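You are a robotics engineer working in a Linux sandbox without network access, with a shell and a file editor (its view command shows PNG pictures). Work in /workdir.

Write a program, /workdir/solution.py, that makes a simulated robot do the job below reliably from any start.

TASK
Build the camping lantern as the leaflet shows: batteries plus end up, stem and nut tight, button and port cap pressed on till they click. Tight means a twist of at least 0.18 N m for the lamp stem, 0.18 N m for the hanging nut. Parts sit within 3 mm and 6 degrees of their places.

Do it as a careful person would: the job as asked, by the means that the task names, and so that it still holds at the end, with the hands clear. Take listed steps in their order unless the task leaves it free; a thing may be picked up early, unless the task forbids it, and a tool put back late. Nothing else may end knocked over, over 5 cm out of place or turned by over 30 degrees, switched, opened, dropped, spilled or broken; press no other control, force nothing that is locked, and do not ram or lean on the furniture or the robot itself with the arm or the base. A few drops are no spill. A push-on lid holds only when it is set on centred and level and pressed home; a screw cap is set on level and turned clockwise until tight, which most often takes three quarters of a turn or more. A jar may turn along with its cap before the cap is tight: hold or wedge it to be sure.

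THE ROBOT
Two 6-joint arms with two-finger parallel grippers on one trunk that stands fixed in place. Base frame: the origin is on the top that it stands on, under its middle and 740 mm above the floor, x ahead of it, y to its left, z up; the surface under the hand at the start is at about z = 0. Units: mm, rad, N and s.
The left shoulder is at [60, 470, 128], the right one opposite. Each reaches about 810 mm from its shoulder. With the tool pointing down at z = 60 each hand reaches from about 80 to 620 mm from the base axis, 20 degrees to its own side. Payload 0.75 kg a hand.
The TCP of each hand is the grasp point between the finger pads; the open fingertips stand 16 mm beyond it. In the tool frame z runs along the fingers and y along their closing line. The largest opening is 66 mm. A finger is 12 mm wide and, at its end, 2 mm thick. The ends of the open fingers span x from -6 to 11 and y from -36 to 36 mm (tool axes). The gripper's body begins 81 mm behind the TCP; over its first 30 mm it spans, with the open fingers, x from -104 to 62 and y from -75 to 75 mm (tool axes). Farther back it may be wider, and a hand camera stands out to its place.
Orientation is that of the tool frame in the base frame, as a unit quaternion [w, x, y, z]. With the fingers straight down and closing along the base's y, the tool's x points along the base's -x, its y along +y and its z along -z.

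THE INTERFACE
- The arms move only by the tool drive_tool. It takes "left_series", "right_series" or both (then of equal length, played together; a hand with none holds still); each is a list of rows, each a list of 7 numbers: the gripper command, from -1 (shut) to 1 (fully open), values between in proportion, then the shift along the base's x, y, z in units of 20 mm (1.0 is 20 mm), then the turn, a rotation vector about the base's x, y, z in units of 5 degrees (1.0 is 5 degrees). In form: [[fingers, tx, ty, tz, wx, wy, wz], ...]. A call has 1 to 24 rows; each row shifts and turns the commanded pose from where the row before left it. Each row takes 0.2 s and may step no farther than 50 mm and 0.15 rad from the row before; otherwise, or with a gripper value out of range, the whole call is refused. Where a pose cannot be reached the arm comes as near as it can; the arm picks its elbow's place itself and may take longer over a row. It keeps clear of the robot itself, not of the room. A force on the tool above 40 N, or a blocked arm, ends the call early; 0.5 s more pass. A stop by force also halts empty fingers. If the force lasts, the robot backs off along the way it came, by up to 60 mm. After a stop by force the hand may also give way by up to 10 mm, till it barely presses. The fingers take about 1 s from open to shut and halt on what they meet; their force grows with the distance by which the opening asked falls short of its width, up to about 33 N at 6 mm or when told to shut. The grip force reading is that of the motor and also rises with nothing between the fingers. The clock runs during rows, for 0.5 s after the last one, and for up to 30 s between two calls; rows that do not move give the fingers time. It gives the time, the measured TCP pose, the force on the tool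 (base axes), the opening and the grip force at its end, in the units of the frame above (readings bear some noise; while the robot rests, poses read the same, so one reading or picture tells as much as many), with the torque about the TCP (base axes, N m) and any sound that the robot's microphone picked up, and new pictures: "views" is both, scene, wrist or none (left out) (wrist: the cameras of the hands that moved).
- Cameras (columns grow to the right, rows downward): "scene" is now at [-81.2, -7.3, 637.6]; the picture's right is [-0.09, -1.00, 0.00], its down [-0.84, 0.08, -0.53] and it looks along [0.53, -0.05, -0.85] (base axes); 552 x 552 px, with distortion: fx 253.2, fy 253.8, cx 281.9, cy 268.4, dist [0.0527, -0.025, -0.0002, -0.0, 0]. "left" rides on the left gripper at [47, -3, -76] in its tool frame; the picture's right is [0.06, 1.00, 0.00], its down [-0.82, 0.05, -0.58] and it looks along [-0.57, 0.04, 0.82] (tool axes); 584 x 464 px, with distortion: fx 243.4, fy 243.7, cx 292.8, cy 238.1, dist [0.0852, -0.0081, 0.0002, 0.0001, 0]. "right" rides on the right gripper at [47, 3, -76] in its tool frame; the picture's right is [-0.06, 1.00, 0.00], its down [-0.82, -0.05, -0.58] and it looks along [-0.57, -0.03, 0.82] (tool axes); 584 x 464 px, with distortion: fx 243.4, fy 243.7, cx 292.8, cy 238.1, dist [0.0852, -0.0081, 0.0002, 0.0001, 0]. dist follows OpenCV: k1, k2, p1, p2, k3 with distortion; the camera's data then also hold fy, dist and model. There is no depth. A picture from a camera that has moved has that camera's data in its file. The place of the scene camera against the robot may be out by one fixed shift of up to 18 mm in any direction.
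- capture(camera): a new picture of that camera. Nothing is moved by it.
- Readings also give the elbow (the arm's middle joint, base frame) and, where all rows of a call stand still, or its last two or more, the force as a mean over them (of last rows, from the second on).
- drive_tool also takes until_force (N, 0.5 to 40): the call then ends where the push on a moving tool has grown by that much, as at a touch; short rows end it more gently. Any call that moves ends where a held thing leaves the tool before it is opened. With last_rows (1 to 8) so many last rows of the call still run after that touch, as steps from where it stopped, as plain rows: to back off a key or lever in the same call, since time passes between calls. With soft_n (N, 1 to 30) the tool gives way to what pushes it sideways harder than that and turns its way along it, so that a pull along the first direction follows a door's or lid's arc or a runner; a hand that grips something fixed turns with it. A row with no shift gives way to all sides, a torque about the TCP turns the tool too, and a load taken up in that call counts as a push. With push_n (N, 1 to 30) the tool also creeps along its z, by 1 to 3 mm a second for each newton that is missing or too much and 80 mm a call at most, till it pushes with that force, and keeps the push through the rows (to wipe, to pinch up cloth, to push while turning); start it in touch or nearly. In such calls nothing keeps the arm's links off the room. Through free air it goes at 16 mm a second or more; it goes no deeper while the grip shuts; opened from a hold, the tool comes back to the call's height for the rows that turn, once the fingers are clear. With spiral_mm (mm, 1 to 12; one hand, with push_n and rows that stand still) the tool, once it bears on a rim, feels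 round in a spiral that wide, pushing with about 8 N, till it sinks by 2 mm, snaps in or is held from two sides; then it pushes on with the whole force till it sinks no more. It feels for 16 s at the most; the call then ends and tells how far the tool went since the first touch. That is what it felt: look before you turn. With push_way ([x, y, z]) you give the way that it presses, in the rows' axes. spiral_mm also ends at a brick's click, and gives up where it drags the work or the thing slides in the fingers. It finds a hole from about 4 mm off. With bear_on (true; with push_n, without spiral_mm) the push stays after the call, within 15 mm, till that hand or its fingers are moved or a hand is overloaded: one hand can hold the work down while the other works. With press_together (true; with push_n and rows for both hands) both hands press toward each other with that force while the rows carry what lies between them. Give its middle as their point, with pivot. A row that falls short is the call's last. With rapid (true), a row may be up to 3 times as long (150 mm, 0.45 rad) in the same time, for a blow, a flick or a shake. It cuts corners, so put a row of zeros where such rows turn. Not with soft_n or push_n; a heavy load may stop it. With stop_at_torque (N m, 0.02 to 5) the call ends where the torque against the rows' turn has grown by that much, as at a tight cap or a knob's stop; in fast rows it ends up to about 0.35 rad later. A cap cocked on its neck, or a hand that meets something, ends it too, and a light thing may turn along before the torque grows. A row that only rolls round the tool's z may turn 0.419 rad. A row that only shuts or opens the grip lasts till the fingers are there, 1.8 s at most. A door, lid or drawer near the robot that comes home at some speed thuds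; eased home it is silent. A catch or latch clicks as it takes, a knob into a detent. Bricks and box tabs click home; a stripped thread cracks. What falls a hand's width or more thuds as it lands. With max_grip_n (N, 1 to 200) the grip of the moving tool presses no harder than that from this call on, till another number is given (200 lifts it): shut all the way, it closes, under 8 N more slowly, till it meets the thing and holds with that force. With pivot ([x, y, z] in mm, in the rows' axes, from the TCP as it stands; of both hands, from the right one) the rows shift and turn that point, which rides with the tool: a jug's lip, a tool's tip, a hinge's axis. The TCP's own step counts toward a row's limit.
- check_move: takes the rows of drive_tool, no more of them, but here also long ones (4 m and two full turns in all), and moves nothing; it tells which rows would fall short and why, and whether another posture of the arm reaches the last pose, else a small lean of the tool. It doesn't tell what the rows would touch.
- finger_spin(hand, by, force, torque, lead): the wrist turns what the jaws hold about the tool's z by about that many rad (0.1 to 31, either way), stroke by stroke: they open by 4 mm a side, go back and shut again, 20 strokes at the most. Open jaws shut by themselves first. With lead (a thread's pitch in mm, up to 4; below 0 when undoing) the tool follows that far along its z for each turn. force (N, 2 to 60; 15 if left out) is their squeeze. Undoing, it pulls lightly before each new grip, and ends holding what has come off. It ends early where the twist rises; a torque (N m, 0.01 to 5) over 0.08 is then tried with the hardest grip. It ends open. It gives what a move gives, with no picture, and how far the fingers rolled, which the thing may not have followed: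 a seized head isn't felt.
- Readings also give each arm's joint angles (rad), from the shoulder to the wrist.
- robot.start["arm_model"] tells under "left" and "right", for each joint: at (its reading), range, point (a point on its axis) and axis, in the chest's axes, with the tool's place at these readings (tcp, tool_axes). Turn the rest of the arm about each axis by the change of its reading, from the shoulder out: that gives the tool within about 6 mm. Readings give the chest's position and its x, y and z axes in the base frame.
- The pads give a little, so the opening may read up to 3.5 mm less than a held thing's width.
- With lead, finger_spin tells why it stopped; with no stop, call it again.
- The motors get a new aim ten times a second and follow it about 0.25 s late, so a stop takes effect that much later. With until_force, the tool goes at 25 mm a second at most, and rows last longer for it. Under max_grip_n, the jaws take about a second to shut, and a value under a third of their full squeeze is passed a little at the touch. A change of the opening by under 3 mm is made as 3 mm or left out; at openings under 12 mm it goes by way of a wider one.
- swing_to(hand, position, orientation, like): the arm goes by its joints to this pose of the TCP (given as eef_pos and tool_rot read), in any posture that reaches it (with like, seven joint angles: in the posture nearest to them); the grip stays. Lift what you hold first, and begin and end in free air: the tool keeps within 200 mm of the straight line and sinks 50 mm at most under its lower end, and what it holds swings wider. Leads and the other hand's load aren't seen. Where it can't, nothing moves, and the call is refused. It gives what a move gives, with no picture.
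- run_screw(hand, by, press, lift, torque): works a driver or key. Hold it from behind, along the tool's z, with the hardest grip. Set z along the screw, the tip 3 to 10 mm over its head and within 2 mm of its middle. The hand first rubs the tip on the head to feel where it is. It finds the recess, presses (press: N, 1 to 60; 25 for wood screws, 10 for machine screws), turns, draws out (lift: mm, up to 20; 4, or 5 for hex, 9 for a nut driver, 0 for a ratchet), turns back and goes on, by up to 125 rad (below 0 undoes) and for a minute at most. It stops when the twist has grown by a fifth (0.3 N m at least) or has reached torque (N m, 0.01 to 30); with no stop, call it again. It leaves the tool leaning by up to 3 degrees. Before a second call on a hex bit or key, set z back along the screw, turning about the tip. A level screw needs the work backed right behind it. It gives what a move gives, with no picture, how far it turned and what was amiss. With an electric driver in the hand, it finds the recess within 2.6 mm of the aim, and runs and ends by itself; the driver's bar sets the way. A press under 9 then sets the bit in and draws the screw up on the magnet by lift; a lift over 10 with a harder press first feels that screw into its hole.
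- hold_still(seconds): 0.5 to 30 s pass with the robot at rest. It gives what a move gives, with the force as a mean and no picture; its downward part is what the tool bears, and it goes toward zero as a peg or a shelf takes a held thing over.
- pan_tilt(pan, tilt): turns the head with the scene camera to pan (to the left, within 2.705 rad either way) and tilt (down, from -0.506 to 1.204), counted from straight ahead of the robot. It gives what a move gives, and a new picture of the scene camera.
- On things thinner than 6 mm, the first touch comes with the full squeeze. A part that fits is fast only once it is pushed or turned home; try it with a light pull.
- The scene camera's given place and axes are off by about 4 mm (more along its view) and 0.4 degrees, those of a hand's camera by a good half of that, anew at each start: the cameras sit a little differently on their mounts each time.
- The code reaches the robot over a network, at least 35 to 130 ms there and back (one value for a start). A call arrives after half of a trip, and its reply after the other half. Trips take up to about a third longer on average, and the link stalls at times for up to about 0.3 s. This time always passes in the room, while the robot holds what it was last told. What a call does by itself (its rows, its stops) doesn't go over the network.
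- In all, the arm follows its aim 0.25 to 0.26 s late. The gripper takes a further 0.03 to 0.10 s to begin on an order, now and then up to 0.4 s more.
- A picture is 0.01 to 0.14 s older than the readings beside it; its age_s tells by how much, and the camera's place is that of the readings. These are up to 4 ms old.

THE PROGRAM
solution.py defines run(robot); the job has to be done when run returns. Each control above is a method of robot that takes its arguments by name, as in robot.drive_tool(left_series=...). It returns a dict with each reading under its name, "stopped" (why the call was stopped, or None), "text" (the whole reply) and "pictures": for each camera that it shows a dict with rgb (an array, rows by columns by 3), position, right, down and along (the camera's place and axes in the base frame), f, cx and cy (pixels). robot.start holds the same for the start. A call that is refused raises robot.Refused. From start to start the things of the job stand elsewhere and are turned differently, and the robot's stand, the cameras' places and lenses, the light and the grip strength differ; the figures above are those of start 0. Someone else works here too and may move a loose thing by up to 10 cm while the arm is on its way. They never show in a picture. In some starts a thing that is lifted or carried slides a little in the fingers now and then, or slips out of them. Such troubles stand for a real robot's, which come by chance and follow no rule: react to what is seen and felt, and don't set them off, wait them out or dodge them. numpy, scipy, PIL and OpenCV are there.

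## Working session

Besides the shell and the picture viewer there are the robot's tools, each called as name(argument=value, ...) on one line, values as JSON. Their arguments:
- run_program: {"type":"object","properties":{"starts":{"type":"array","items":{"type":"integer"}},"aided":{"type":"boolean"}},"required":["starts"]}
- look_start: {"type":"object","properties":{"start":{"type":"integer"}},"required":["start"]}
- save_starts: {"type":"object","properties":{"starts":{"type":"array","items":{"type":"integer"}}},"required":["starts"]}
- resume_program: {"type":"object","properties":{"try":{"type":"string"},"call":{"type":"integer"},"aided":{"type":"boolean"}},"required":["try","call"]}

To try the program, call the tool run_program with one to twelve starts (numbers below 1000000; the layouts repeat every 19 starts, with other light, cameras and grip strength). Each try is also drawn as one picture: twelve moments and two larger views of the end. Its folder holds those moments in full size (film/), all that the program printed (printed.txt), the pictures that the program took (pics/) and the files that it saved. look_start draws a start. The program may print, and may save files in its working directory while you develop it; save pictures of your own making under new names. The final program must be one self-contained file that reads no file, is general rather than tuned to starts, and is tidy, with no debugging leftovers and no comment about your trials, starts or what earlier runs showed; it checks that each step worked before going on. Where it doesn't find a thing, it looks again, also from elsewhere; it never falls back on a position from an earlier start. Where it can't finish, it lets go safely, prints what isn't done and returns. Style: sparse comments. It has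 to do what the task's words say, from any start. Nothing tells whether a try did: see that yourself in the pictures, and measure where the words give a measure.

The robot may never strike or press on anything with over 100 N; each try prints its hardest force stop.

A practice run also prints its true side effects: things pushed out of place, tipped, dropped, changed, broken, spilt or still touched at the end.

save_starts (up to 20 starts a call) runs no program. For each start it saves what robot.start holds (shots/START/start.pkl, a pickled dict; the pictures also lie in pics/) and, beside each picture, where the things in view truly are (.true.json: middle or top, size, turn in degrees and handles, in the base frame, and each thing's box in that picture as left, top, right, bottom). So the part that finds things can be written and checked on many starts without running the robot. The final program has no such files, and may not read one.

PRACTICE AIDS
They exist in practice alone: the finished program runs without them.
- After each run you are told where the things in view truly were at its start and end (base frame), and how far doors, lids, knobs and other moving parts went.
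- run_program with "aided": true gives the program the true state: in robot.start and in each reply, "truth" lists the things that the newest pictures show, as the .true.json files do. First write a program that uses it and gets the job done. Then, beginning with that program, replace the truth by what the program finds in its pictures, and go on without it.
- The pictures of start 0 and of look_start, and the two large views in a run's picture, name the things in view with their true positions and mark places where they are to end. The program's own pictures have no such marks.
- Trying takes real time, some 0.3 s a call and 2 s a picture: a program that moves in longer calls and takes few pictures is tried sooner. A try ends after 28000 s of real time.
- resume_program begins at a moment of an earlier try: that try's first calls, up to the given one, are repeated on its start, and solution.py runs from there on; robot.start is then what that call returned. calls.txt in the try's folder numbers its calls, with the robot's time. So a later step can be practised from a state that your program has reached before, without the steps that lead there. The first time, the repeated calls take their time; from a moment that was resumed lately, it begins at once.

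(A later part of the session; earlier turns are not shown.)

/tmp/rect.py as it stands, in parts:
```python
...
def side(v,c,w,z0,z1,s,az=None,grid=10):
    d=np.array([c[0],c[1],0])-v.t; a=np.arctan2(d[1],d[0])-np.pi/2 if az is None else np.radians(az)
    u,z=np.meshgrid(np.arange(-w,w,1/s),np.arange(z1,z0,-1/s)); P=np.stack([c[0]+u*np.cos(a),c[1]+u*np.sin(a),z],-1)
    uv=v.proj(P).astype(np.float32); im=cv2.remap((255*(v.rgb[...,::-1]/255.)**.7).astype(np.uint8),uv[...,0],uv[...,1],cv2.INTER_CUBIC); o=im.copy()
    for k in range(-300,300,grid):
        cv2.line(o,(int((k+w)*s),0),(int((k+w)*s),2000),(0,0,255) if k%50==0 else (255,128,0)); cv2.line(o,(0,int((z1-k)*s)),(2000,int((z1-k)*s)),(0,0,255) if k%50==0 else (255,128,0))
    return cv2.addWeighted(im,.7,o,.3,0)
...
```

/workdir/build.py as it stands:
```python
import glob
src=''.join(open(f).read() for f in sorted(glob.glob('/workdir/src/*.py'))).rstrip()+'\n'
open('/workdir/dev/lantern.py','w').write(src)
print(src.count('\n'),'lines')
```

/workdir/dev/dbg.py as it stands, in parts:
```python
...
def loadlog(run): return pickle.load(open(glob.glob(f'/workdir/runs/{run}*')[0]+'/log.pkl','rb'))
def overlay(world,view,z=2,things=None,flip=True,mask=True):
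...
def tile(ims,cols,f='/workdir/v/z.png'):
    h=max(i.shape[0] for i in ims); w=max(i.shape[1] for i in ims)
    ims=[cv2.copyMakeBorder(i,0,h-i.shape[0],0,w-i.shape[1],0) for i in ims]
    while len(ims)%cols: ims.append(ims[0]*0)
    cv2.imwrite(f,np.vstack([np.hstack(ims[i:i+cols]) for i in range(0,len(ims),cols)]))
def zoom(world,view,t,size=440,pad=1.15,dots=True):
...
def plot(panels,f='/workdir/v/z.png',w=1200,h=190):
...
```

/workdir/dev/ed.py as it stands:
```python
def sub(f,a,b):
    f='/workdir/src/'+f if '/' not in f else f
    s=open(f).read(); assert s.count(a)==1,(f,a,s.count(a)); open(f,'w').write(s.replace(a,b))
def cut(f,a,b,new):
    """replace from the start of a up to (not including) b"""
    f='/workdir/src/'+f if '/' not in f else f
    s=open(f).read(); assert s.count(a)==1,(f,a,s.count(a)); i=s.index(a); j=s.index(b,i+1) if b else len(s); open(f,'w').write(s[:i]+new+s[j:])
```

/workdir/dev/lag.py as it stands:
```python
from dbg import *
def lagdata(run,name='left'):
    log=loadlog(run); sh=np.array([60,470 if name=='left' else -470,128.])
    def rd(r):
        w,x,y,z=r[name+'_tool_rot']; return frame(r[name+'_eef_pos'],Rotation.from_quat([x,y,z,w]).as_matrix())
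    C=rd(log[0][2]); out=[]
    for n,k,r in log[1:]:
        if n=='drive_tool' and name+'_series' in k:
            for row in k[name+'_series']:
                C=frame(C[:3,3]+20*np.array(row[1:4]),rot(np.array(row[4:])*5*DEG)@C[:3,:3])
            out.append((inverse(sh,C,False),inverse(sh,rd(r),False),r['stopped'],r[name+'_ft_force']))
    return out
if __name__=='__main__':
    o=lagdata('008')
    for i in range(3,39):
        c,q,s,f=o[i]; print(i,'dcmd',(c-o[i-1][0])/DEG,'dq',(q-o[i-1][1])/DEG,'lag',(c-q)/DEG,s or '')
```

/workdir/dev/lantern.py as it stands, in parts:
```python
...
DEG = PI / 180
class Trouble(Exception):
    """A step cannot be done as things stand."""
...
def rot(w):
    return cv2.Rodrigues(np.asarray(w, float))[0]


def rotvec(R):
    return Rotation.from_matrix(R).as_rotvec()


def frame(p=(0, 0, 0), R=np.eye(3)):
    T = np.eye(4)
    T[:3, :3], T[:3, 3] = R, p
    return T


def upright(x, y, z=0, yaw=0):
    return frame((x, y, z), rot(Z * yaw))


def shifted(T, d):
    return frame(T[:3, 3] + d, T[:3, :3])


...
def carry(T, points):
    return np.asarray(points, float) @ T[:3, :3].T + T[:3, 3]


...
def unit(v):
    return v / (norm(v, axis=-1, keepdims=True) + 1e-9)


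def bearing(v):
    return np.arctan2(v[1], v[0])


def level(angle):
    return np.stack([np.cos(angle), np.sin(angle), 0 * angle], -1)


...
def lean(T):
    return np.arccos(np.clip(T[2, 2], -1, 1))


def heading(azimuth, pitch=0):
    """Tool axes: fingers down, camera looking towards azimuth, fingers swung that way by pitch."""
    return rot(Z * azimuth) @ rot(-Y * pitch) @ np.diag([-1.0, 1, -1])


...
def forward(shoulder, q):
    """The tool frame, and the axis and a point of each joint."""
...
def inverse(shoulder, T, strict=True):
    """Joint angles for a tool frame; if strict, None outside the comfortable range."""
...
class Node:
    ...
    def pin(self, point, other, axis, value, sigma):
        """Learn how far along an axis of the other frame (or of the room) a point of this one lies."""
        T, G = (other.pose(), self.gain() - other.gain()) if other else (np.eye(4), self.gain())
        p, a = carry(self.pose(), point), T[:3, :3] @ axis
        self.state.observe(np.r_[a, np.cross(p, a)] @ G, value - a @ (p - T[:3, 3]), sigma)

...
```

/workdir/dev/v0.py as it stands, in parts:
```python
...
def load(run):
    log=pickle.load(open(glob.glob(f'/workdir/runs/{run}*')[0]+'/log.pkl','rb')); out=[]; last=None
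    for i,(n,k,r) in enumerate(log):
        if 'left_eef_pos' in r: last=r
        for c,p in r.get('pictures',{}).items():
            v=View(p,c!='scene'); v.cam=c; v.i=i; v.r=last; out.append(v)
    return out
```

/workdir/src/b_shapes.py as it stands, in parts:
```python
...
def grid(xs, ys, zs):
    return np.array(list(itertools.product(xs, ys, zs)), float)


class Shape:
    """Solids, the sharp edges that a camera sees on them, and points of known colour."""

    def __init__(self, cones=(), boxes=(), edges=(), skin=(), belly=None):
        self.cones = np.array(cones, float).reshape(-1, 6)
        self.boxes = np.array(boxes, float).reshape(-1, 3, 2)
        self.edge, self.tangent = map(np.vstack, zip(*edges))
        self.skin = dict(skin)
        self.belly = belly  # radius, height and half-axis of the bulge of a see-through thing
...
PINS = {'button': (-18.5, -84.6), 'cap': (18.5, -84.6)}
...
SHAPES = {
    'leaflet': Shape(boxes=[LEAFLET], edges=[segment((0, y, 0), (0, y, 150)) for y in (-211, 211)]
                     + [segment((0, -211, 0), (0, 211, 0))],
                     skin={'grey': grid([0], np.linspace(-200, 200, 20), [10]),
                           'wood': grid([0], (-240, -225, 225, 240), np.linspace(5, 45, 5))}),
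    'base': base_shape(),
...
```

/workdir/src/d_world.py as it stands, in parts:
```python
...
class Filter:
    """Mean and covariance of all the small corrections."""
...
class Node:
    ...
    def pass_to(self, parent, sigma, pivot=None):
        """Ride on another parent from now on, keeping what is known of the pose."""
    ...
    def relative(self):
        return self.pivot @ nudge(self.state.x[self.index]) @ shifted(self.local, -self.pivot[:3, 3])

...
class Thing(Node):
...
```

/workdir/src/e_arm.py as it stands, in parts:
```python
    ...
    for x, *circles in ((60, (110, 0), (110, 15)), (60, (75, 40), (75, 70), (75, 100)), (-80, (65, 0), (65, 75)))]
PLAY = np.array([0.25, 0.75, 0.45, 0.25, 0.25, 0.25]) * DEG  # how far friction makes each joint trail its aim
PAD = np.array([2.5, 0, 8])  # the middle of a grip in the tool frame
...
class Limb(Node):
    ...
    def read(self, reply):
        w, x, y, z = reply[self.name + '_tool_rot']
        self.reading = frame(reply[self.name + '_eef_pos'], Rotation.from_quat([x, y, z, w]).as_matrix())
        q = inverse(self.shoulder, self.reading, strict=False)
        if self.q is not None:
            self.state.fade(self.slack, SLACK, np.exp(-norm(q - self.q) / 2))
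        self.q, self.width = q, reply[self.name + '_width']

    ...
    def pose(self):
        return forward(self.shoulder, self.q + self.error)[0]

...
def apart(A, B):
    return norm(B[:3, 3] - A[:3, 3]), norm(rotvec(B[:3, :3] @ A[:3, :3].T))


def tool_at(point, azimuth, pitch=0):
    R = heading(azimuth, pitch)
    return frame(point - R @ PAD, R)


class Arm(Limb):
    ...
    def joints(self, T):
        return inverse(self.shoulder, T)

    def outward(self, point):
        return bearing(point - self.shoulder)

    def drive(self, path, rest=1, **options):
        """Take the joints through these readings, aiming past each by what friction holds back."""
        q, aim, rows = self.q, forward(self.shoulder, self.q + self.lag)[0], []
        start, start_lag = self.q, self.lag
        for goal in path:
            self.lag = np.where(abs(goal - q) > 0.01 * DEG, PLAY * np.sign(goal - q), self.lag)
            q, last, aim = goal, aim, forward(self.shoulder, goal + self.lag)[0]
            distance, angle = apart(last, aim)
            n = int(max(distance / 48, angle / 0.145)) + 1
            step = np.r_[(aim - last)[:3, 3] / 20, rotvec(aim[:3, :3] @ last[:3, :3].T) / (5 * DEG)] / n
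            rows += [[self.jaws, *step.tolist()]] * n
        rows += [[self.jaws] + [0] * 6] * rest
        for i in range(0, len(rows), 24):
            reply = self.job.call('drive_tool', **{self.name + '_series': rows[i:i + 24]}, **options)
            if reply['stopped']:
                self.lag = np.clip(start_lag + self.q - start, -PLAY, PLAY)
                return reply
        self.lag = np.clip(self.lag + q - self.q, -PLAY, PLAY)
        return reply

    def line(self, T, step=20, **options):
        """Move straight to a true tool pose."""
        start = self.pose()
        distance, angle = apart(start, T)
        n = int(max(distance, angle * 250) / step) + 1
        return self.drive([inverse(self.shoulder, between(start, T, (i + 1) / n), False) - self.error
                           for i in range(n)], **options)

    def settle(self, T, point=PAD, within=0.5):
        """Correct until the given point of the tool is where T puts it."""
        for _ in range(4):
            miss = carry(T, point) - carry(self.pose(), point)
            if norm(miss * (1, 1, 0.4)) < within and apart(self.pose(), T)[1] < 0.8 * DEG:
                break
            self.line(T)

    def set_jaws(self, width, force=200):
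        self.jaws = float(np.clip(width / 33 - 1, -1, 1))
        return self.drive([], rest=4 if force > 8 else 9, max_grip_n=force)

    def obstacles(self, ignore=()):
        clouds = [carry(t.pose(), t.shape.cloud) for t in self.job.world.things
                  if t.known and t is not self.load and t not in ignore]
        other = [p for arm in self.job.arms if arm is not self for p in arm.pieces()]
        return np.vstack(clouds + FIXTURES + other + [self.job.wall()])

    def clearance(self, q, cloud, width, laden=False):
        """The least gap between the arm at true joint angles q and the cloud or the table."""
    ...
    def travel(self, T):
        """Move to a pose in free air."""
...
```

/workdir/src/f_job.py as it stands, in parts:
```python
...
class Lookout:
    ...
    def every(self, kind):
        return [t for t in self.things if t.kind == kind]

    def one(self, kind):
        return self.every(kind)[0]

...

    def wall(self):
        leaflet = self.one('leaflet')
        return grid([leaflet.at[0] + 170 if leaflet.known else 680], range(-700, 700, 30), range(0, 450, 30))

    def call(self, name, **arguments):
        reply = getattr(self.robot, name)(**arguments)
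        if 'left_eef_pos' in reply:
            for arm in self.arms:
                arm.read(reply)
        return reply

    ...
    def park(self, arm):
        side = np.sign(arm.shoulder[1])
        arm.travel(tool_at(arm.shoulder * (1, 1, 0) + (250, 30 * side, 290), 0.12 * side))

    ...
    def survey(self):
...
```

```bash
cd /workdir/dev; python - <<'E'
from ed import *
cut('f_job.py','''    def wall(self):''','''    def call(''','''    def wall(self):
        leaflet = self.one('leaflet')
        T = upright(*leaflet.at, bearing(leaflet.pose()[:3, 0])) if leaflet.known else upright(480, 0)
        return carry(T, grid([215], range(-800, 800, 30), range(0, 450, 30)))

''')
sub('e_arm.py','''        start, start_lag = self.q, self.lag
        for goal in path:
            self.lag = np.where(abs(goal - q) > 0.01 * DEG, PLAY * np.sign(goal - q), self.lag)
''','''        start, start_lag = self.q, self.lag
        moving = np.ptp([q, *path], axis=0) > STILL
        for goal in path:
            self.lag = np.where(moving, PLAY * np.sign(goal - q), self.lag)
''')
sub('e_arm.py','''PAD = ''','''STILL = np.array([0.05, 0.15, 0.1, 0.15, 0.15, 0.4]) * DEG
PAD = ''')
E
cat > ../src/g_skills.py <<'E'
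# ---------------------------------------------------------------- handling

GRIPS = {  # height on the thing's axis, width there, squeeze
    'base': (80, 8, 200), 'button': (11, 25, 25), 'cap': (10, 18, 25), 'battery': (43, 26, 20), 'cover': (38, 50, 25),
    'stem': (68, 25, 25), 'seal': (10, 60, 4), 'diffuser': (66, 36, 12), 'globe': (94, 56, 15), 'rod': (145, 6, 200),
    'reflector': (19.5, 29, 20), 'hood': (36, 44, 25), 'nut': (13, 33, 25)}


class Handler(Lookout):
    """Taking things up and setting them down."""

    def aim(self, arm, point, rise, pitch, width, ignore=(), turns=range(-135, 136, 15)):
        """The cost and azimuth of the best way to bring the grip down to the point from rise above it."""
        cloud, best = arm.obstacles(ignore), (np.inf, None)
        for turn in sorted(turns, key=abs):
            azimuth = arm.outward(point) + turn * DEG
            path = [arm.joints(tool_at(point + Z * h, azimuth, pitch)) for h in np.linspace(0, rise, int(rise / 25) + 2)]
            cost = abs(turn) / 150 + abs(pitch)
            if cost < best[0] and all(q is not None for q in path):
                gap = min(arm.clearance(q, cloud, width) for q in path)
                if gap > 2:
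                    best = min(best, (cost + 20 / min(gap, 25), azimuth), key=lambda b: b[0])
        return best

    def watch(self, arm, thing):
        view, seen = self.look(arm, thing)
        if not seen.get(thing):
            raise Trouble(f'the {thing.kind} is not where it was')

    def pick(self, arm, thing, azimuth, pitch):
        height, width, force = GRIPS[thing.kind]
        clear = thing.shape.height - height + 10

        def above(rise):
            return tool_at(carry(thing.pose(), Z * height) + Z * rise, azimuth, pitch)
        arm.jaws = 1.0
        arm.travel(above(clear + 45))
        self.watch(arm, thing)
        arm.line(above(clear + 8))
        self.watch(arm, thing)
        arm.jaws = min((width + 16) / 33 - 1, 1)
        arm.line(above(4), rest=3)
        self.look(arm, thing)
        arm.settle(above(0), within=0.7)
        arm.set_jaws(0, force)
        if abs(arm.width + 1 - width) > 4:
            raise Trouble(f'the {thing.kind} is not in the grip')
        thing.pass_to(arm, np.array([0.3, 2, 0.3, 0.01, 0.01, 0.01]), PAD)
        thing.pin(Z * height, arm, Y, 0, 0.3)
        arm.load = thing

    def holding(self, arm, foot, azimuth, pitch):
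        """The tool pose that stands the held thing upright with its foot at the given point."""
        held, R = arm.load.relative(), heading(azimuth, pitch)
        R = rot(np.cross(R @ held[:3, 2], Z)) @ R
        return frame(foot - R @ held[:3, 3], R)

    def lift(self, arm, rise):
        arm.line(shifted(arm.pose(), Z * rise))

    def release(self, arm, parent, spare=12):
        arm.set_jaws(arm.width + spare)
        arm.load.pass_to(parent, np.array([1, 1, 1, 0.02, 0.02, 0]))
        arm.load = None

    def calibrate(self, arm):
        """Look at the base from several sides, which shows the errors of the arm's joints."""
        for turn, height in ((0, 200), (-70, 150), (70, 150)):
            point = self.base.at + Z * height
            point = point - 40 * level(arm.outward(point) + turn * DEG)
            for pitch in np.arange(0, 60, 10) * DEG:
                cost, azimuth = self.aim(arm, point, 0, pitch, 66, turns=[turn])
                if azimuth is not None:
                    arm.travel(tool_at(point, azimuth, pitch))
                    self.watch(arm, self.base)
                    break


E
cat > devjob.py <<'E'
from dbg import *
import time,os,lantern
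class Tap:
    """logs calls; pictures go to png files"""
    def __init__(s,robot,n=0): s.r=robot; s.start=robot.start; s.log=[('start',{},robot.start)]; s.Refused=robot.Refused; s.n=n; s.last=robot.start
    def __getattr__(s,n):
        if n.startswith('__'): raise AttributeError(n)
        def f(**k):
            s.n+=1; r=getattr(s.r,n)(**k)
            if n=='capture': s.pic=r['pictures'][k['camera']]
            else: s.last=r
            return r
        return f
def show(seen): return ' '.join(f"{'' if ok else '!'}{t.kind[:4]}:{t.support:.2f},{t.surprise:.0f}" for t,ok in seen.items() if ok is not None)
Top=getattr(lantern,'Builder',None) or Handler
class Dev(Top):
    verbose=1
    def __getstate__(s): return {k:v for k,v in s.__dict__.items() if k!='robot'}
    def picture(s,arm=None):
        v=super().picture(arm); os.makedirs('st',exist_ok=True); p=dict(s.robot.pic); p['rgb']=cv2.imencode('.png',p['rgb'])[1]
        pickle.dump((s,arm and arm.name,p),open(f'st/{s.robot.n:04d}.pkl','wb')); return v
    def look(s,arm=None,*a,**k):
        v,seen=super().look(arm,*a,**k)
        if s.verbose: print(' ',s.robot.n,'look',arm.name[0] if arm else 's',show(dict(list(seen.items())[:3])),' '.join('!'+t.kind[:4] for t,ok in list(seen.items())[3:] if ok is False))
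        return v,seen
    def mark(s,tag=''):
        pickle.dump(s,open(f'mark{s.robot.n}.pkl','wb')); print('MARK',s.robot.n,tag)
    def say(s,arm,tag,goal=None):
        r=s.robot.last; o=''
        if arm.load:
            B=inv(s.base.pose())@arm.load.pose(); p=B[:3,3].copy()
            if goal is not None: p[:2]-=goal[:2]
            o='foot %s tilt %.1f'%(p.round(1),lean(B)/DEG)
        print(' ',s.robot.n,tag,o,'w %.1f'%arm.width,'F',r[arm.name+'_ft_force'],r['stopped'] or '',r.get('sound') or r.get('sounds') or '')
def begin(robot): return Dev(Tap(robot))
def resume(robot,run,n):
    j=pickle.load(open(glob.glob(f'/workdir/runs/{run}*/mark{n}.pkl')[0],'rb')); j.robot=Tap(robot,n)
    for t in j.things: t.shape=SHAPES[t.kind]
    for a in j.arms:
        if 'left_eef_pos' in robot.start: a.read(robot.start)
    return j
def moment(run,n):
    """the job before a picture, and the view"""
    j,name,p=pickle.load(open(glob.glob(f'/workdir/runs/{run}*/st/{n:04d}.pkl')[0],'rb')); p['rgb']=cv2.imdecode(p['rgb'],1)
    for t in j.things: t.shape=SHAPES[t.kind]
    class R:
        def capture(s,camera): return {'pictures':{camera:p}}
    j.robot=R(); j.__class__=Top; arm=name and j.arms[name=='right']
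    return j,arm
E
sed -i 's/^class Shape:/class Shape:/' ../src/b_shapes.py; cat >> devjob.py <<'E'
Shape.__reduce__=lambda s:(int,())
E
cat > see.py <<'E'
"""see.py RUN [kind] n n n : overlays after the look"""
from devjob import *
run=sys.argv[1]; a=sys.argv[2:]; kind=None; dots=True; ims=[]
for n in a:
    if n=='raw': dots=False; continue
    if n=='dots': dots=True; continue
    if n=='all': kind=None; continue
    if not n.isdigit(): kind=n; continue
    j,arm=moment(run,int(n)); v,seen=j.look(arm)
    if kind:
        k,*pad=kind.split(':'); t=min(j.every(k),key=lambda t:min(norm(t.middle-x.at) for x in j.arms) if t.known else 1e9)
        im=zoom(j.world,v,t,pad=float(pad[0]) if pad else 1.5,dots=dots)
    else: im=overlay(j.world,v,1 if len(a)>2 else 2,flip=bool(arm),mask=False,things=None if dots else [Thing(Filter(),'cap')])
    cv2.putText(im,n,(4,16),0,.55,(0,255,255),2); ims.append(im)
tile(ims,min(len(ims),3 if kind else 2))
E
cd ..; python build.py; cat > solution.py <<'E'
import sys; sys.path.insert(0,'/workdir/dev')
from devjob import *
def run(robot):
    j=begin(robot); j.survey(); print([t.kind for t in j.things if not t.known])
    for a in j.arms:
        j.calibrate(a); print(a.error/DEG, np.sqrt(np.diag(j.world.state.P)[a.offset])/DEG); j.park(a)
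    print(j.base.at, carry(j.base.pose(),(0,-20,0)))
    j.mark()
    t=j.one('button'); a=min(j.arms,key=lambda a:norm(a.shoulder-t.at)); print(t.at,a.name)
    for pitch in np.arange(0,40,10)*DEG:
        c,az=j.aim(a,t.at+Z*11,60,pitch,41,[t])
        if az is not None: break
    j.pick(a,t,az,pitch); j.say(a,'picked'); print(t.relative()[:3,3],pitch)
    j.lift(a,60); j.look(a,t); print(t.relative()[:3,3])
    g=np.array(PINS['button'])
    def at(z): return j.holding(a,carry(j.base.pose(),(*g,z)),az,pitch)
    c,az=j.aim(a,carry(j.base.pose(),(*g,51)),50,pitch,41)
    a.travel(at(85)); j.look(a,j.base); j.say(a,'hover',g)
    a.line(at(57)); j.look(a,j.base); j.say(a,'low',g)
    a.settle(at(53),t.relative()[:3,3]); j.look(a,j.base); j.say(a,'settled',g); print(j.robot.last['text'], list(j.robot.last))
    j.mark()
E
```

```text
1065 lines
```

run_program(starts=[1])

```text
start 1: the program ran to its end; ended at 97 s after 51 calls; force stops 0; side effects: lamp knob is still touched; picture: runs/010_start1/film.png
truly, at the start (base frame, mm): lantern base middle [188.0, -11.0, 50.0], turned -43.0 degrees; large battery middle [328.0, -215.0, 25.0], turned -156.0 degrees; guard rod middle [320.0, 348.0, 88.0], turned -80.0 degrees; large battery middle [122.0, 197.0, 25.0], turned 13.0 degrees; guard rod middle [362.0, 356.0, 88.0], turned -80.0 degrees; large battery middle [290.0, 272.0, 25.0], turned -177.0 degrees; guard rod middle [405.0, 364.0, 88.0], turned -80.0 degrees; large battery middle [348.0, 287.0, 25.0], turned -30.0 degrees; guard rod middle [447.0, 372.0, 88.0], turned -80.0 degrees; battery cover middle [393.0, 185.0, 23.0], turned -19.0 degrees; diffuser tube middle [106.0, 257.0, 37.0], turned 58.0 degrees; globe seal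 middle [443.0, -160.0, 4.0], turned 2.0 degrees; lantern globe middle [572.0, -185.0, 50.0], turned -9.0 degrees; reflector disc middle [372.0, -8.0, 12.0], turned -151.0 degrees; lantern hood middle [597.0, -352.0, 20.0], turned 158.0 degrees; lamp stem middle [502.0, 382.0, 76.0], turned -80.0 degrees
truly, at the end (base frame, mm): lantern base middle [188.0, -11.0, 50.0], turned -43.0 degrees; large battery middle [328.0, -215.0, 25.0], turned -156.0 degrees; guard rod middle [320.0, 348.0, 88.0], turned -80.0 degrees; large battery middle [122.0, 197.0, 25.0], turned 13.0 degrees; guard rod middle [362.0, 356.0, 88.0], turned -80.0 degrees; large battery middle [290.0, 272.0, 25.0], turned -177.0 degrees; guard rod middle [405.0, 364.0, 88.0], turned -80.0 degrees; large battery middle [348.0, 287.0, 25.0], turned -30.0 degrees; guard rod middle [447.0, 372.0, 88.0], turned -80.0 degrees; battery cover middle [393.0, 185.0, 23.0], turned -19.0 degrees; diffuser tube middle [106.0, 257.0, 37.0], turned 58.0 degrees; globe seal middle [443.0, -160.0, 4.0], turned 2.0 degrees; lantern globe middle [572.0, -185.0, 50.0], turned -9.0 degrees; reflector disc middle [372.0, -8.0, 12.0], turned -151.0 degrees; lantern hood middle [597.0, -352.0, 20.0], turned 158.0 degrees; lamp stem middle [502.0, 382.0, 76.0], turned -80.0 degrees
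[]
  10 look l base:0.86,3 cove:0.81,1 refl:0.94,0 
  12 look l base:0.84,1 
  15 look l base:0.85,1 cove:0.86,1 refl:0.81,1 
[ 0.21  0.98 -0.9  -0.41  0.32 -0.61] [0.57 0.76 1.19 0.22 0.52 0.62]
  20 look r base:0.91,4 refl:0.88,1 
  22 look r base:0.83,2 cove:0.82,0 refl:0.86,0 
  25 look r base:0.78,1 cove:0.84,1 
[ 0.33 -0.39  0.83 -1.92  0.21 -3.25] [0.41 0.63 0.97 0.21 0.43 0.53]
[200.14  -0.38   0.  ] [186.56 -15.07   0.  ]
MARK 27 
[460.75  42.87   0.  ] left
  30 look l butt:0.90,7 leaf:0.71,37 
  32 look l butt:0.80,4 leaf:0.53,9 
  34 look l butt:0.79,4 leaf:0.46,3 
  39 picked foot [161.9 210.4   0. ] tilt 0.0 w 23.1 F [-4.8, 6.4, 7.8]  
[ 4.69 -0.16 18.2 ] 0.17453292519943295
  41 look l butt:0.76,1 leaf:0.74,7 
[ 4.44  0.07 18.64]
  44 look l base:0.66,7 
  44 hover foot [ 2.1 -4.1 82.5] tilt 1.6 w 23.1 F [-0.5, -9.6, 3.4]  
  46 look l base:0.71,7 
  46 low foot [ 0.2  3.4 49.5] tilt 0.6 w 23.1 F [1.7, -20.9, -0.5]  
  51 look l base:0.70,1 
  51 settled foot [-0.6 -0.5 53.7] tilt 0.2 w 23.1 F [1.3, -18.7, -1.8]  
t: 96.5
left_eef_pos: [128.7, -49.8, 76.0]
left_tool_rot: [0.094, 0.206, 0.974, -0.015]
left_ft_force: [1.3, -18.7, -1.8]
left_torque: [0.25, 0.14, 0.09]
left_width: 23.1
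left_finger_force: 22.0
left_joint angles: [1.504, 0.59, 0.0, 1.223, -0.183, 1.253, 1.14]
left_elbow: [73.9, 253.8, 344.0]
right_eef_pos: [318.3, -491.2, 301.8]
right_tool_rot: [0.004, 0.083, 0.996, 0.012]
right_ft_force: [6.2, -1.8, 3.6]
right_torque: [-0.08, -0.24, 0.04]
right_width: 66.0
right_finger_force: 0.1
right_joint angles: [-0.101, -0.307, 0.0, 1.644, 0.024, 1.798, 0.072]
right_elbow: [25.9, -467.2, 432.0]
left joints allow a turn about the tool's z of: [4.189, -1.92]
chest position: [-0.0, -0.1, 128.1]
chest axes: [[1.0, 0.0, 0.0], [0.0, 1.0, 0.0], [0.0, 0.0, 1.0]]
head pan, tilt: [0.002, 1.082] ['stopped', 'text', 't', 'left_eef_pos', 'left_tool_rot', 'left_ft_force', 'left_torque', 'left_width', 'left_finger_force', 'left_joint angles', 'left_elbow', 'right_eef_pos', 'right_tool_rot', 'right_ft_force', 'right_torque', 'right_width', 'right_finger_force', 'right_joint angles', 'right_elbow', "left joints allow a turn about the tool's z of", 'chest position', 'chest axes', 'head pan, tilt', 'pictures']
MARK 51
```

```bash
cd /workdir/dev; tail -2 ../runs/010_start1/calls.txt; ls ../runs/010_start1 ../runs/010_start1/st; python see.py 010 button:2 32 34 41 button:3 44 46 51
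```

```text
50 96.5 s drive_tool
51 96.5 s capture
../runs/010_start1:
calls.txt
film
film.png
mark27.pkl
mark51.pkl
pics
printed.txt
solution.py
st

../runs/010_start1/st:
0007.pkl
0010.pkl
0012.pkl
0015.pkl
0020.pkl
0022.pkl
0025.pkl
0030.pkl
0032.pkl
0034.pkl
0041.pkl
0044.pkl
0046.pkl
0051.pkl
```

View /workdir/v/z.png

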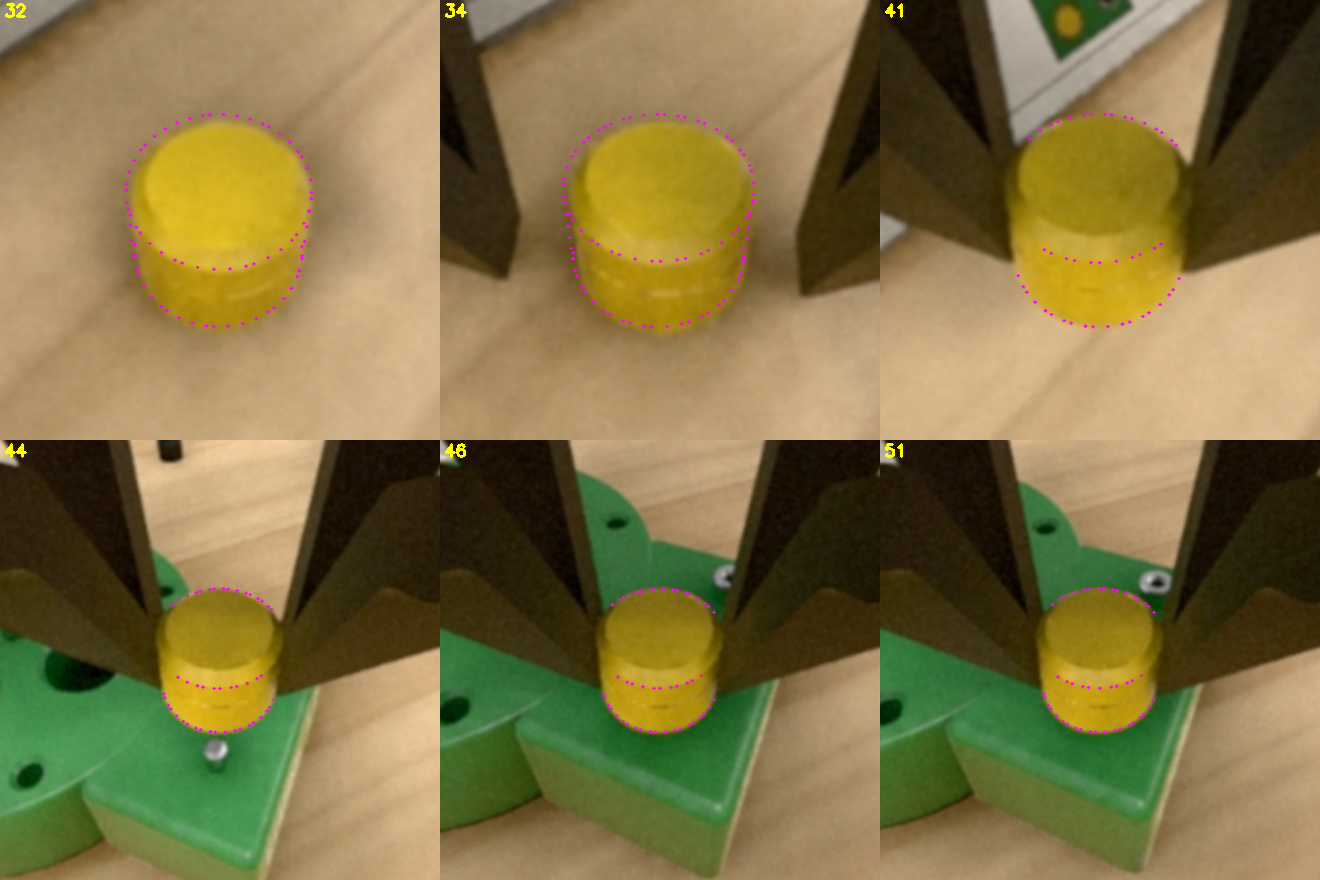

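```bash
cd /workdir/dev; cat > /tmp/p.py <<'E'
import sys; sys.path.insert(0,'/workdir/dev')
from lag import *
log=loadlog('008'); o=lagdata('008'); rs=[r for n,k,r in log[1:] if n=='drive_tool' and 'left_series' in k]
sh=np.array([60,470,128.]); L=[];Tq=[]
for (c,q,s,f),r in zip(o,rs):
    T,ax,pt=forward(sh,q); tau=(np.cross(ax,T[:3,3]-pt)@r['left_ft_force'])+ax@r['left_torque']
    L.append((c-q)/DEG); Tq.append(-tau)
L=np.array(L)[2:];Tq=np.array(Tq)[2:]
P=[]
for i in range(6):
    l=L[:,i].reshape(10,9); t=Tq[:,i].reshape(10,9); l0=l-l.mean(1,keepdims=True); t0=t-t.mean(1,keepdims=True)
    k=(l0*t0).sum()/(l0*l0).sum(); print(i,'Nm/deg',round(k,2),'resid deg',round((l0-t0/k).std(),3),'tau range',np.percentile(Tq[:,i],[5,50,95]))
    P.append([L[:,i],Tq[:,i]/k])
plot(P,h=150)
E
python /tmp/p.py
```

```text
0 Nm/deg 712.07 resid deg 0.379 tau range [-567.16   -1.67  504.36]
1 Nm/deg 1257.42 resid deg 0.889 tau range [-2353.61   489.73  2002.63]
2 Nm/deg 5623.81 resid deg 0.221 tau range [-3718.22  1830.79  4407.1 ]
3 Nm/deg -141.59 resid deg 1.124 tau range [-248.08   22.5   338.16]
4 Nm/deg -2748.14 resid deg 0.462 tau range [-1880.02   393.54  2935.17]
5 Nm/deg -0.02 resid deg 1.89 tau range [-0.07 -0.    0.05]
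```

View /workdir/v/z.png

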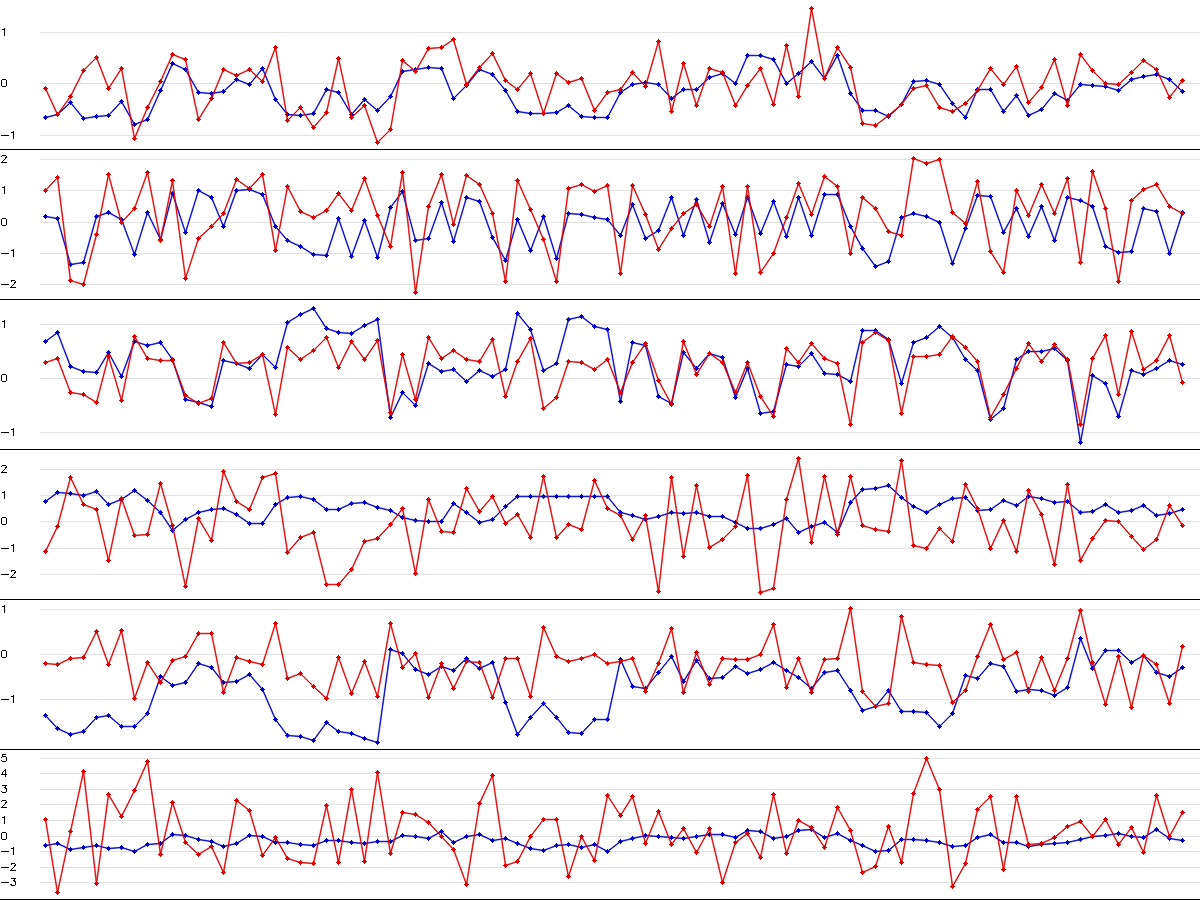

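```bash
cd /workdir/dev; cat > /tmp/p.py <<'E'
import sys; sys.path.insert(0,'/workdir/dev')
from lag import *
from scipy.optimize import least_squares
log=loadlog('008'); o=lagdata('008')[2:]; rs=[r for n,k,r in log[1:] if n=='drive_tool' and 'left_series' in k][2:]
sh=np.array([60,470,128.]); Tq=[]
for (c,q,s,f),r in zip(o,rs):
    T,ax,pt=forward(sh,q); Tq.append(-(np.cross(ax,T[:3,3]-pt)@r['left_ft_force'])/1000-ax@r['left_torque'])
Tq=np.array(Tq); Cs=[forward(sh,c)[0] for c,*_ in o]; Q=np.array([x[1] for x in o])
def lags(x): return (np.array([inverse(sh,frame(C[:3,3]+x[:3],C[:3,:3]@rot(x[3:6]*DEG)),False) for C in Cs])-Q)/DEG
r=least_squares(lambda x:(lags(x)-Tq*x[6:]).ravel(),np.zeros(12)); x=r.x; L=lags(x); print(x, r.fun.reshape(-1,6).std(0)); print(np.percentile(Tq,[5,50,95],axis=0))
plot([[L[:,i],Tq[:,i]*x[6+i]] for i in range(6)],h=130)
E
python /tmp/p.py
```

```text
[-0.51 -0.94  3.85  0.69 -0.36 -0.05  0.42  0.23  0.09  0.18 -0.13 -0.63] [0.22 0.52 0.27 0.24 0.28 0.26]
[[-0.55 -2.17 -3.58 -0.28 -1.7  -0.07]
 [ 0.    0.26  1.59  0.01  0.21 -0.  ]
 [ 0.47  1.72  4.23  0.25  2.7   0.05]]
```

View /workdir/v/z.png

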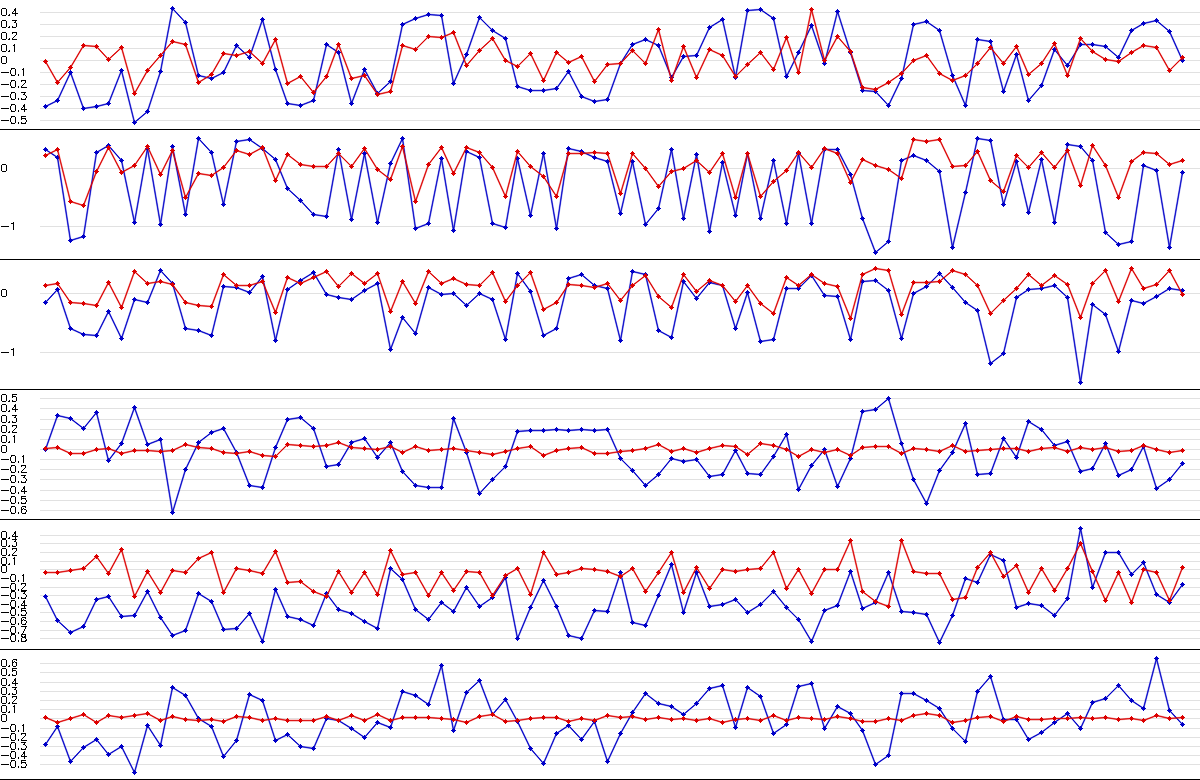

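```bash
cd /workdir/dev; python - <<'E'
from ed import *
cut('e_arm.py','''    def drive(self''','''    def line(''','''    def play(self, q, way):
        """How far friction makes each joint trail its aim when it turns that way."""
        reach = norm((forward(self.shoulder, q)[2][3] - self.shoulder)[:2])
        return np.where(way > 0, PLAY, -PLAY - np.array([0, 0.003 * reach - 0.35, 0.5, 0, 0, 0]) * DEG)

    def drive(self, path, rest=1, **options):
        """Take the joints through these readings, aiming past each by what friction holds back."""
        q, aim, rows = self.q, forward(self.shoulder, self.q + self.lag)[0], []
        start, moving = self.q, np.ptp([q, *path], axis=0) > STILL
        for goal in path:
            self.lag = np.where(moving, self.play(goal, goal - q), self.lag)
            q, last, aim = goal, aim, forward(self.shoulder, goal + self.lag)[0]
            distance, angle = apart(last, aim)
            n = int(max(distance / 48, angle / 0.145)) + 1
            step = np.r_[(aim - last)[:3, 3] / 20, rotvec(aim[:3, :3] @ last[:3, :3].T) / (5 * DEG)] / n
            rows += [[self.jaws, *step.tolist()]] * n
        rows += [[self.jaws] + [0] * 6] * rest
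        for i in range(0, len(rows), 24):
            reply = self.job.call('drive_tool', **{self.name + '_series': rows[i:i + 24]}, **options)
            if reply['stopped']:
                break
        stuck = np.clip(self.lag + q - self.q, self.play(q, -PLAY), PLAY)
        self.lag = np.where(abs(self.q - start) > 0.08 * DEG, self.lag, stuck)
        return reply

''')
sub('e_arm.py','''PLAY = np.array([0.25, 0.75, 0.45, 0.25, 0.25, 0.25]) * DEG  # how far friction makes each joint trail its aim''','''PLAY = np.array([0.27, 0.3, 0.18, 0.24, 0.25, 0.25]) * DEG''')
sub('/workdir/dev/devjob.py','''            else: s.last=r
''','''            else:
                s.last=r
                with open('moves.pkl','ab') as f: pickle.dump((s.n,n,k,{a:b for a,b in r.items() if a not in('pictures',)}),f)
                extra={a:b for a,b in r.items() if not a.startswith(('left','right','chest','head','pictures','text')) and a!='t' and b}
                if extra: print('   ',s.n,n,extra)
''')
E
cd ..; python build.py; cat > solution.py <<'E'
import sys; sys.path.insert(0,'/workdir/dev')
from devjob import *
def run(robot):
    j=resume(robot,'010',51); a,b=j.arms; t=a.load; g=np.array(PINS['button'])
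    T=a.pose(); az=bearing(-T[:3,0]); pitch=10*DEG
    def at(z): return j.holding(a,carry(j.base.pose(),(*g,z)),az,pitch)
    a.line(at(75)); j.say(a,'up',g)
    p=carry(j.base.pose(),(*g,50)); o=b.outward(p)
    b.travel(tool_at(p-level(o)*55+Z*-5,o,50*DEG)); j.look(b,j.base); j.say(a,'seen',g)
    for z in (60,55,52): a.line(at(z)); j.say(a,z,g)
    j.look(b,j.base); j.look(a,j.base); j.mark()
    for z in (50,48,46,44,42): a.line(at(z)); j.say(a,z,g)
    j.look(b,j.base); j.say(a,'',g)
    r=a.drive([],rest=8,push_n=25,push_way=[0,0,-1],spiral_mm=3); j.say(a,'push',g); print(r['text'][-500:])
    j.look(b,j.base); j.say(a,'',g)
    j.release(a,j.base); j.lift(a,40); j.look(b,j.base); j.look(a,j.base); print(t.relative()[:3,3]); j.mark()
E
```

```text
1069 lines
```

resume_program(try="010_start1", call=51)

```text
start 1: the program crashed; ended at 98 s after 1 calls; force stops 0; side effects: lamp knob is still touched; picture: runs/011_start1/film.png
truly, at the start (base frame, mm): lantern base middle [188.0, -11.0, 50.0], turned -43.0 degrees; large battery middle [328.0, -215.0, 25.0], turned -156.0 degrees; guard rod middle [320.0, 348.0, 88.0], turned -80.0 degrees; large battery middle [122.0, 197.0, 25.0], turned 13.0 degrees; guard rod middle [362.0, 356.0, 88.0], turned -80.0 degrees; large battery middle [290.0, 272.0, 25.0], turned -177.0 degrees; guard rod middle [405.0, 364.0, 88.0], turned -80.0 degrees; large battery middle [348.0, 287.0, 25.0], turned -30.0 degrees; guard rod middle [447.0, 372.0, 88.0], turned -80.0 degrees; battery cover middle [393.0, 185.0, 23.0], turned -19.0 degrees; diffuser tube middle [106.0, 257.0, 37.0], turned 58.0 degrees; globe seal middle [443.0, -160.0, 4.0], turned 2.0 degrees; lantern globe middle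 [572.0, -185.0, 50.0], turned -9.0 degrees; reflector disc middle [372.0, -8.0, 12.0], turned -151.0 degrees; lantern hood middle [597.0, -352.0, 20.0], turned 158.0 degrees; lamp stem middle [502.0, 382.0, 76.0], turned -80.0 degrees
truly, at the end (base frame, mm): lantern base middle [188.0, -11.0, 50.0], turned -43.0 degrees; large battery middle [328.0, -215.0, 25.0], turned -156.0 degrees; guard rod middle [320.0, 348.0, 88.0], turned -80.0 degrees; large battery middle [122.0, 197.0, 25.0], turned 13.0 degrees; guard rod middle [362.0, 356.0, 88.0], turned -80.0 degrees; large battery middle [290.0, 272.0, 25.0], turned -177.0 degrees; guard rod middle [405.0, 364.0, 88.0], turned -80.0 degrees; large battery middle [348.0, 287.0, 25.0], turned -30.0 degrees; guard rod middle [447.0, 372.0, 88.0], turned -80.0 degrees; battery cover middle [393.0, 185.0, 23.0], turned -19.0 degrees; diffuser tube middle [106.0, 257.0, 37.0], turned 58.0 degrees; globe seal middle [443.0, -160.0, 4.0], turned 2.0 degrees; lantern globe middle [572.0, -185.0, 50.0], turned -9.0 degrees; reflector disc middle [372.0, -8.0, 12.0], turned -151.0 degrees; lantern hood middle [597.0, -352.0, 20.0], turned 158.0 degrees; lamp stem middle [502.0, 382.0, 76.0], turned -80.0 degrees
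  52 up foot [ 2.9 -1.3 83. ] tilt 0.9 w 23.1 F [0.8, -0.4, -7.4]  
Traceback (most recent call last):
  File "solution.py", line 9, in run
    b.travel(tool_at(p-level(o)*55+Z*-5,o,50*DEG)); j.look(b,j.base); j.say(a,'seen',g)
    ~~~~~~~~^^^^^^^^^^^^^^^^^^^^^^^^^^^^^^^^^^^^^^
  File "/workdir/dev/lantern.py", line 877, in travel
    raise Trouble('a pose is out of reach')
lantern.Trouble: a pose is out of reach
```

```bash
cd /workdir/dev; python - <<'E'
from ed import *
sub('g_skills.py','''    def calibrate(self''','''    def post(self, arm, point, distance=160):
        """Put an idle hand where its camera sees the point from the side."""
        cloud, best, chosen = arm.obstacles(), np.inf, None
        sight = arm.camera.relative()[:3, 3] + distance * unit(Z - 0.27 * X)
        for pitch, turn in itertools.product(range(70, -1, -10), (0, -20, 20, -40, 40, -60, 60)):
            R = heading(arm.outward(point) + turn * DEG, pitch * DEG)
            T = frame(point - R @ sight, R)
            q, cost = arm.joints(T), abs(turn) / 4 + abs(pitch - 55)
            if cost < best and q is not None and q[4] > 0.35 and T[2, 3] > 50 and arm.clearance(q, cloud, 66) > 22:
                best, chosen = cost, T
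        if chosen is not None:
            arm.jaws = 1.0
            arm.travel(chosen)
        return chosen is not None

    def calibrate(self''')
sub('/workdir/solution.py','b.travel(tool_at(p-level(o)*55+Z*-5,o,50*DEG))','print(j.post(b,p))')
E
cd ..; python build.py
```

```text
1084 lines
```

resume_program(try="010_start1", call=51)

```text
start 1: the program ran to its end; ended at 137 s after 21 calls; force stops 0; side effects: none; picture: runs/012_start1/film.png
truly, at the start (base frame, mm): lantern base middle [188.0, -11.0, 50.0], turned -43.0 degrees; large battery middle [328.0, -215.0, 25.0], turned -156.0 degrees; guard rod middle [320.0, 348.0, 88.0], turned -80.0 degrees; large battery middle [122.0, 197.0, 25.0], turned 13.0 degrees; guard rod middle [362.0, 356.0, 88.0], turned -80.0 degrees; large battery middle [290.0, 272.0, 25.0], turned -177.0 degrees; guard rod middle [405.0, 364.0, 88.0], turned -80.0 degrees; large battery middle [348.0, 287.0, 25.0], turned -30.0 degrees; guard rod middle [447.0, 372.0, 88.0], turned -80.0 degrees; battery cover middle [393.0, 185.0, 23.0], turned -19.0 degrees; diffuser tube middle [106.0, 257.0, 37.0], turned 58.0 degrees; globe seal middle [443.0, -160.0, 4.0], turned 2.0 degrees; lantern globe middle [572.0, -185.0, 50.0], turned -9.0 degrees; reflector disc middle [372.0, -8.0, 12.0], turned -151.0 degrees; lantern hood middle [597.0, -352.0, 20.0], turned 158.0 degrees; lamp stem middle [502.0, 382.0, 76.0], turned -80.0 degrees
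truly, at the end (base frame, mm): lantern base middle [187.0, -11.0, 50.0], turned -43.0 degrees; large battery middle [328.0, -215.0, 25.0], turned -156.0 degrees; guard rod middle [320.0, 348.0, 88.0], turned -80.0 degrees; large battery middle [122.0, 197.0, 25.0], turned 13.0 degrees; guard rod middle [362.0, 356.0, 88.0], turned -80.0 degrees; large battery middle [290.0, 272.0, 25.0], turned -177.0 degrees; guard rod middle [405.0, 364.0, 88.0], turned -80.0 degrees; large battery middle [348.0, 287.0, 25.0], turned -30.0 degrees; guard rod middle [447.0, 372.0, 88.0], turned -80.0 degrees; battery cover middle [393.0, 185.0, 23.0], turned -19.0 degrees; diffuser tube middle [106.0, 257.0, 37.0], turned 58.0 degrees; globe seal middle [443.0, -160.0, 4.0], turned 2.0 degrees; lantern globe middle [572.0, -185.0, 50.0], turned -9.0 degrees; reflector disc middle [372.0, -8.0, 12.0], turned -151.0 degrees; lantern hood middle [597.0, -352.0, 20.0], turned 158.0 degrees; lamp stem middle [502.0, 382.0, 76.0], turned -80.0 degrees
  52 up foot [ 3.4 -0.7 83.1] tilt 1.0 w 23.1 F [1.3, -0.3, -8.1]  
True
  55 look r base:0.65,2 
  55 seen foot [ 3.4 -0.7 83.2] tilt 1.0 w 23.1 F [1.3, -0.9, -5.9]  
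  56 60 foot [-1.4 -2.5 59.7] tilt 0.6 w 23.1 F [0.8, -0.8, 3.7]  
  57 55 foot [ 2.6  3.3 55.5] tilt 0.4 w 23.1 F [0.7, -2.2, 3.7]  
  58 52 foot [-3.1 -3.1 51.7] tilt 0.2 w 23.1 F [-1.0, -2.0, 5.5]  
  59 look r base:0.66,0 
  60 look l base:0.64,1 
MARK 60 
  61 50 foot [-1.6 -1.  49.3] tilt 0.0 w 23.1 F [-1.9, -6.2, 6.3]  
  62 48 foot [ 2.3  2.9 49.3] tilt 0.1 w 23.1 F [-2.7, 14.6, -0.4]  
  63 46 foot [ 1.3  0.6 45.5] tilt 0.4 w 23.1 F [0.5, -0.7, 4.8]  
  64 44 foot [ 1.3  0.2 45.1] tilt 0.4 w 23.1 F [1.0, -4.6, 5.2]  
  65 42 foot [ 1.3  0.2 43.2] tilt 0.3 w 23.1 F [1.9, -5.7, 5.5]  
  66 look r base:0.64,0 
  66  foot [ 1.3  0.2 43.2] tilt 0.3 w 23.1 F [1.9, -5.7, 5.5]  
    67 drive_tool {'the left tool went since the first touch': [0.2, -0.3, -1.1]}
  67 push foot [ 1.5  0.2 40.2] tilt 0.3 w 23.0 F [-5.4, 20.5, 12.4]  
ce: [-0.1, 0.9, 4.9]
right_mean force: [0.12, 1.27, 4.57]
right_torque: [-0.16, -0.12, -0.02]
right_width: 66.0
right_finger_force: 0.0
right_joint angles: [1.023, -0.066, 0.0, 2.55, 1.944, 0.648, -2.351]
right_elbow: [80.9, -435.9, 431.0]
left joints allow a turn about the tool's z of: [4.014, -1.92]
the left tool went since the first touch: [0.2, -0.3, -1.1]
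chest position: [-0.0, -0.1, 128.1]
chest axes: [[1.0, 0.0, 0.0001], [0.0, 1.0, 0.0], [-0.0001, 0.0, 1.0]]
head pan, tilt: [0.002, 1.082]
  68 look r base:0.60,1 
  68  foot [ 1.5  0.2 40.2] tilt 0.3 w 23.0 F [-5.4, 20.5, 12.4]  
  71 look r base:0.64,4 
  72 look l base:0.75,8 
[-18.01 -84.93  42.9 ]
MARK 72
```

```bash
cd /workdir/dev; python see.py 012 button:3.5 55 59 66 raw 68 71 72
```

```text
(no output)
```

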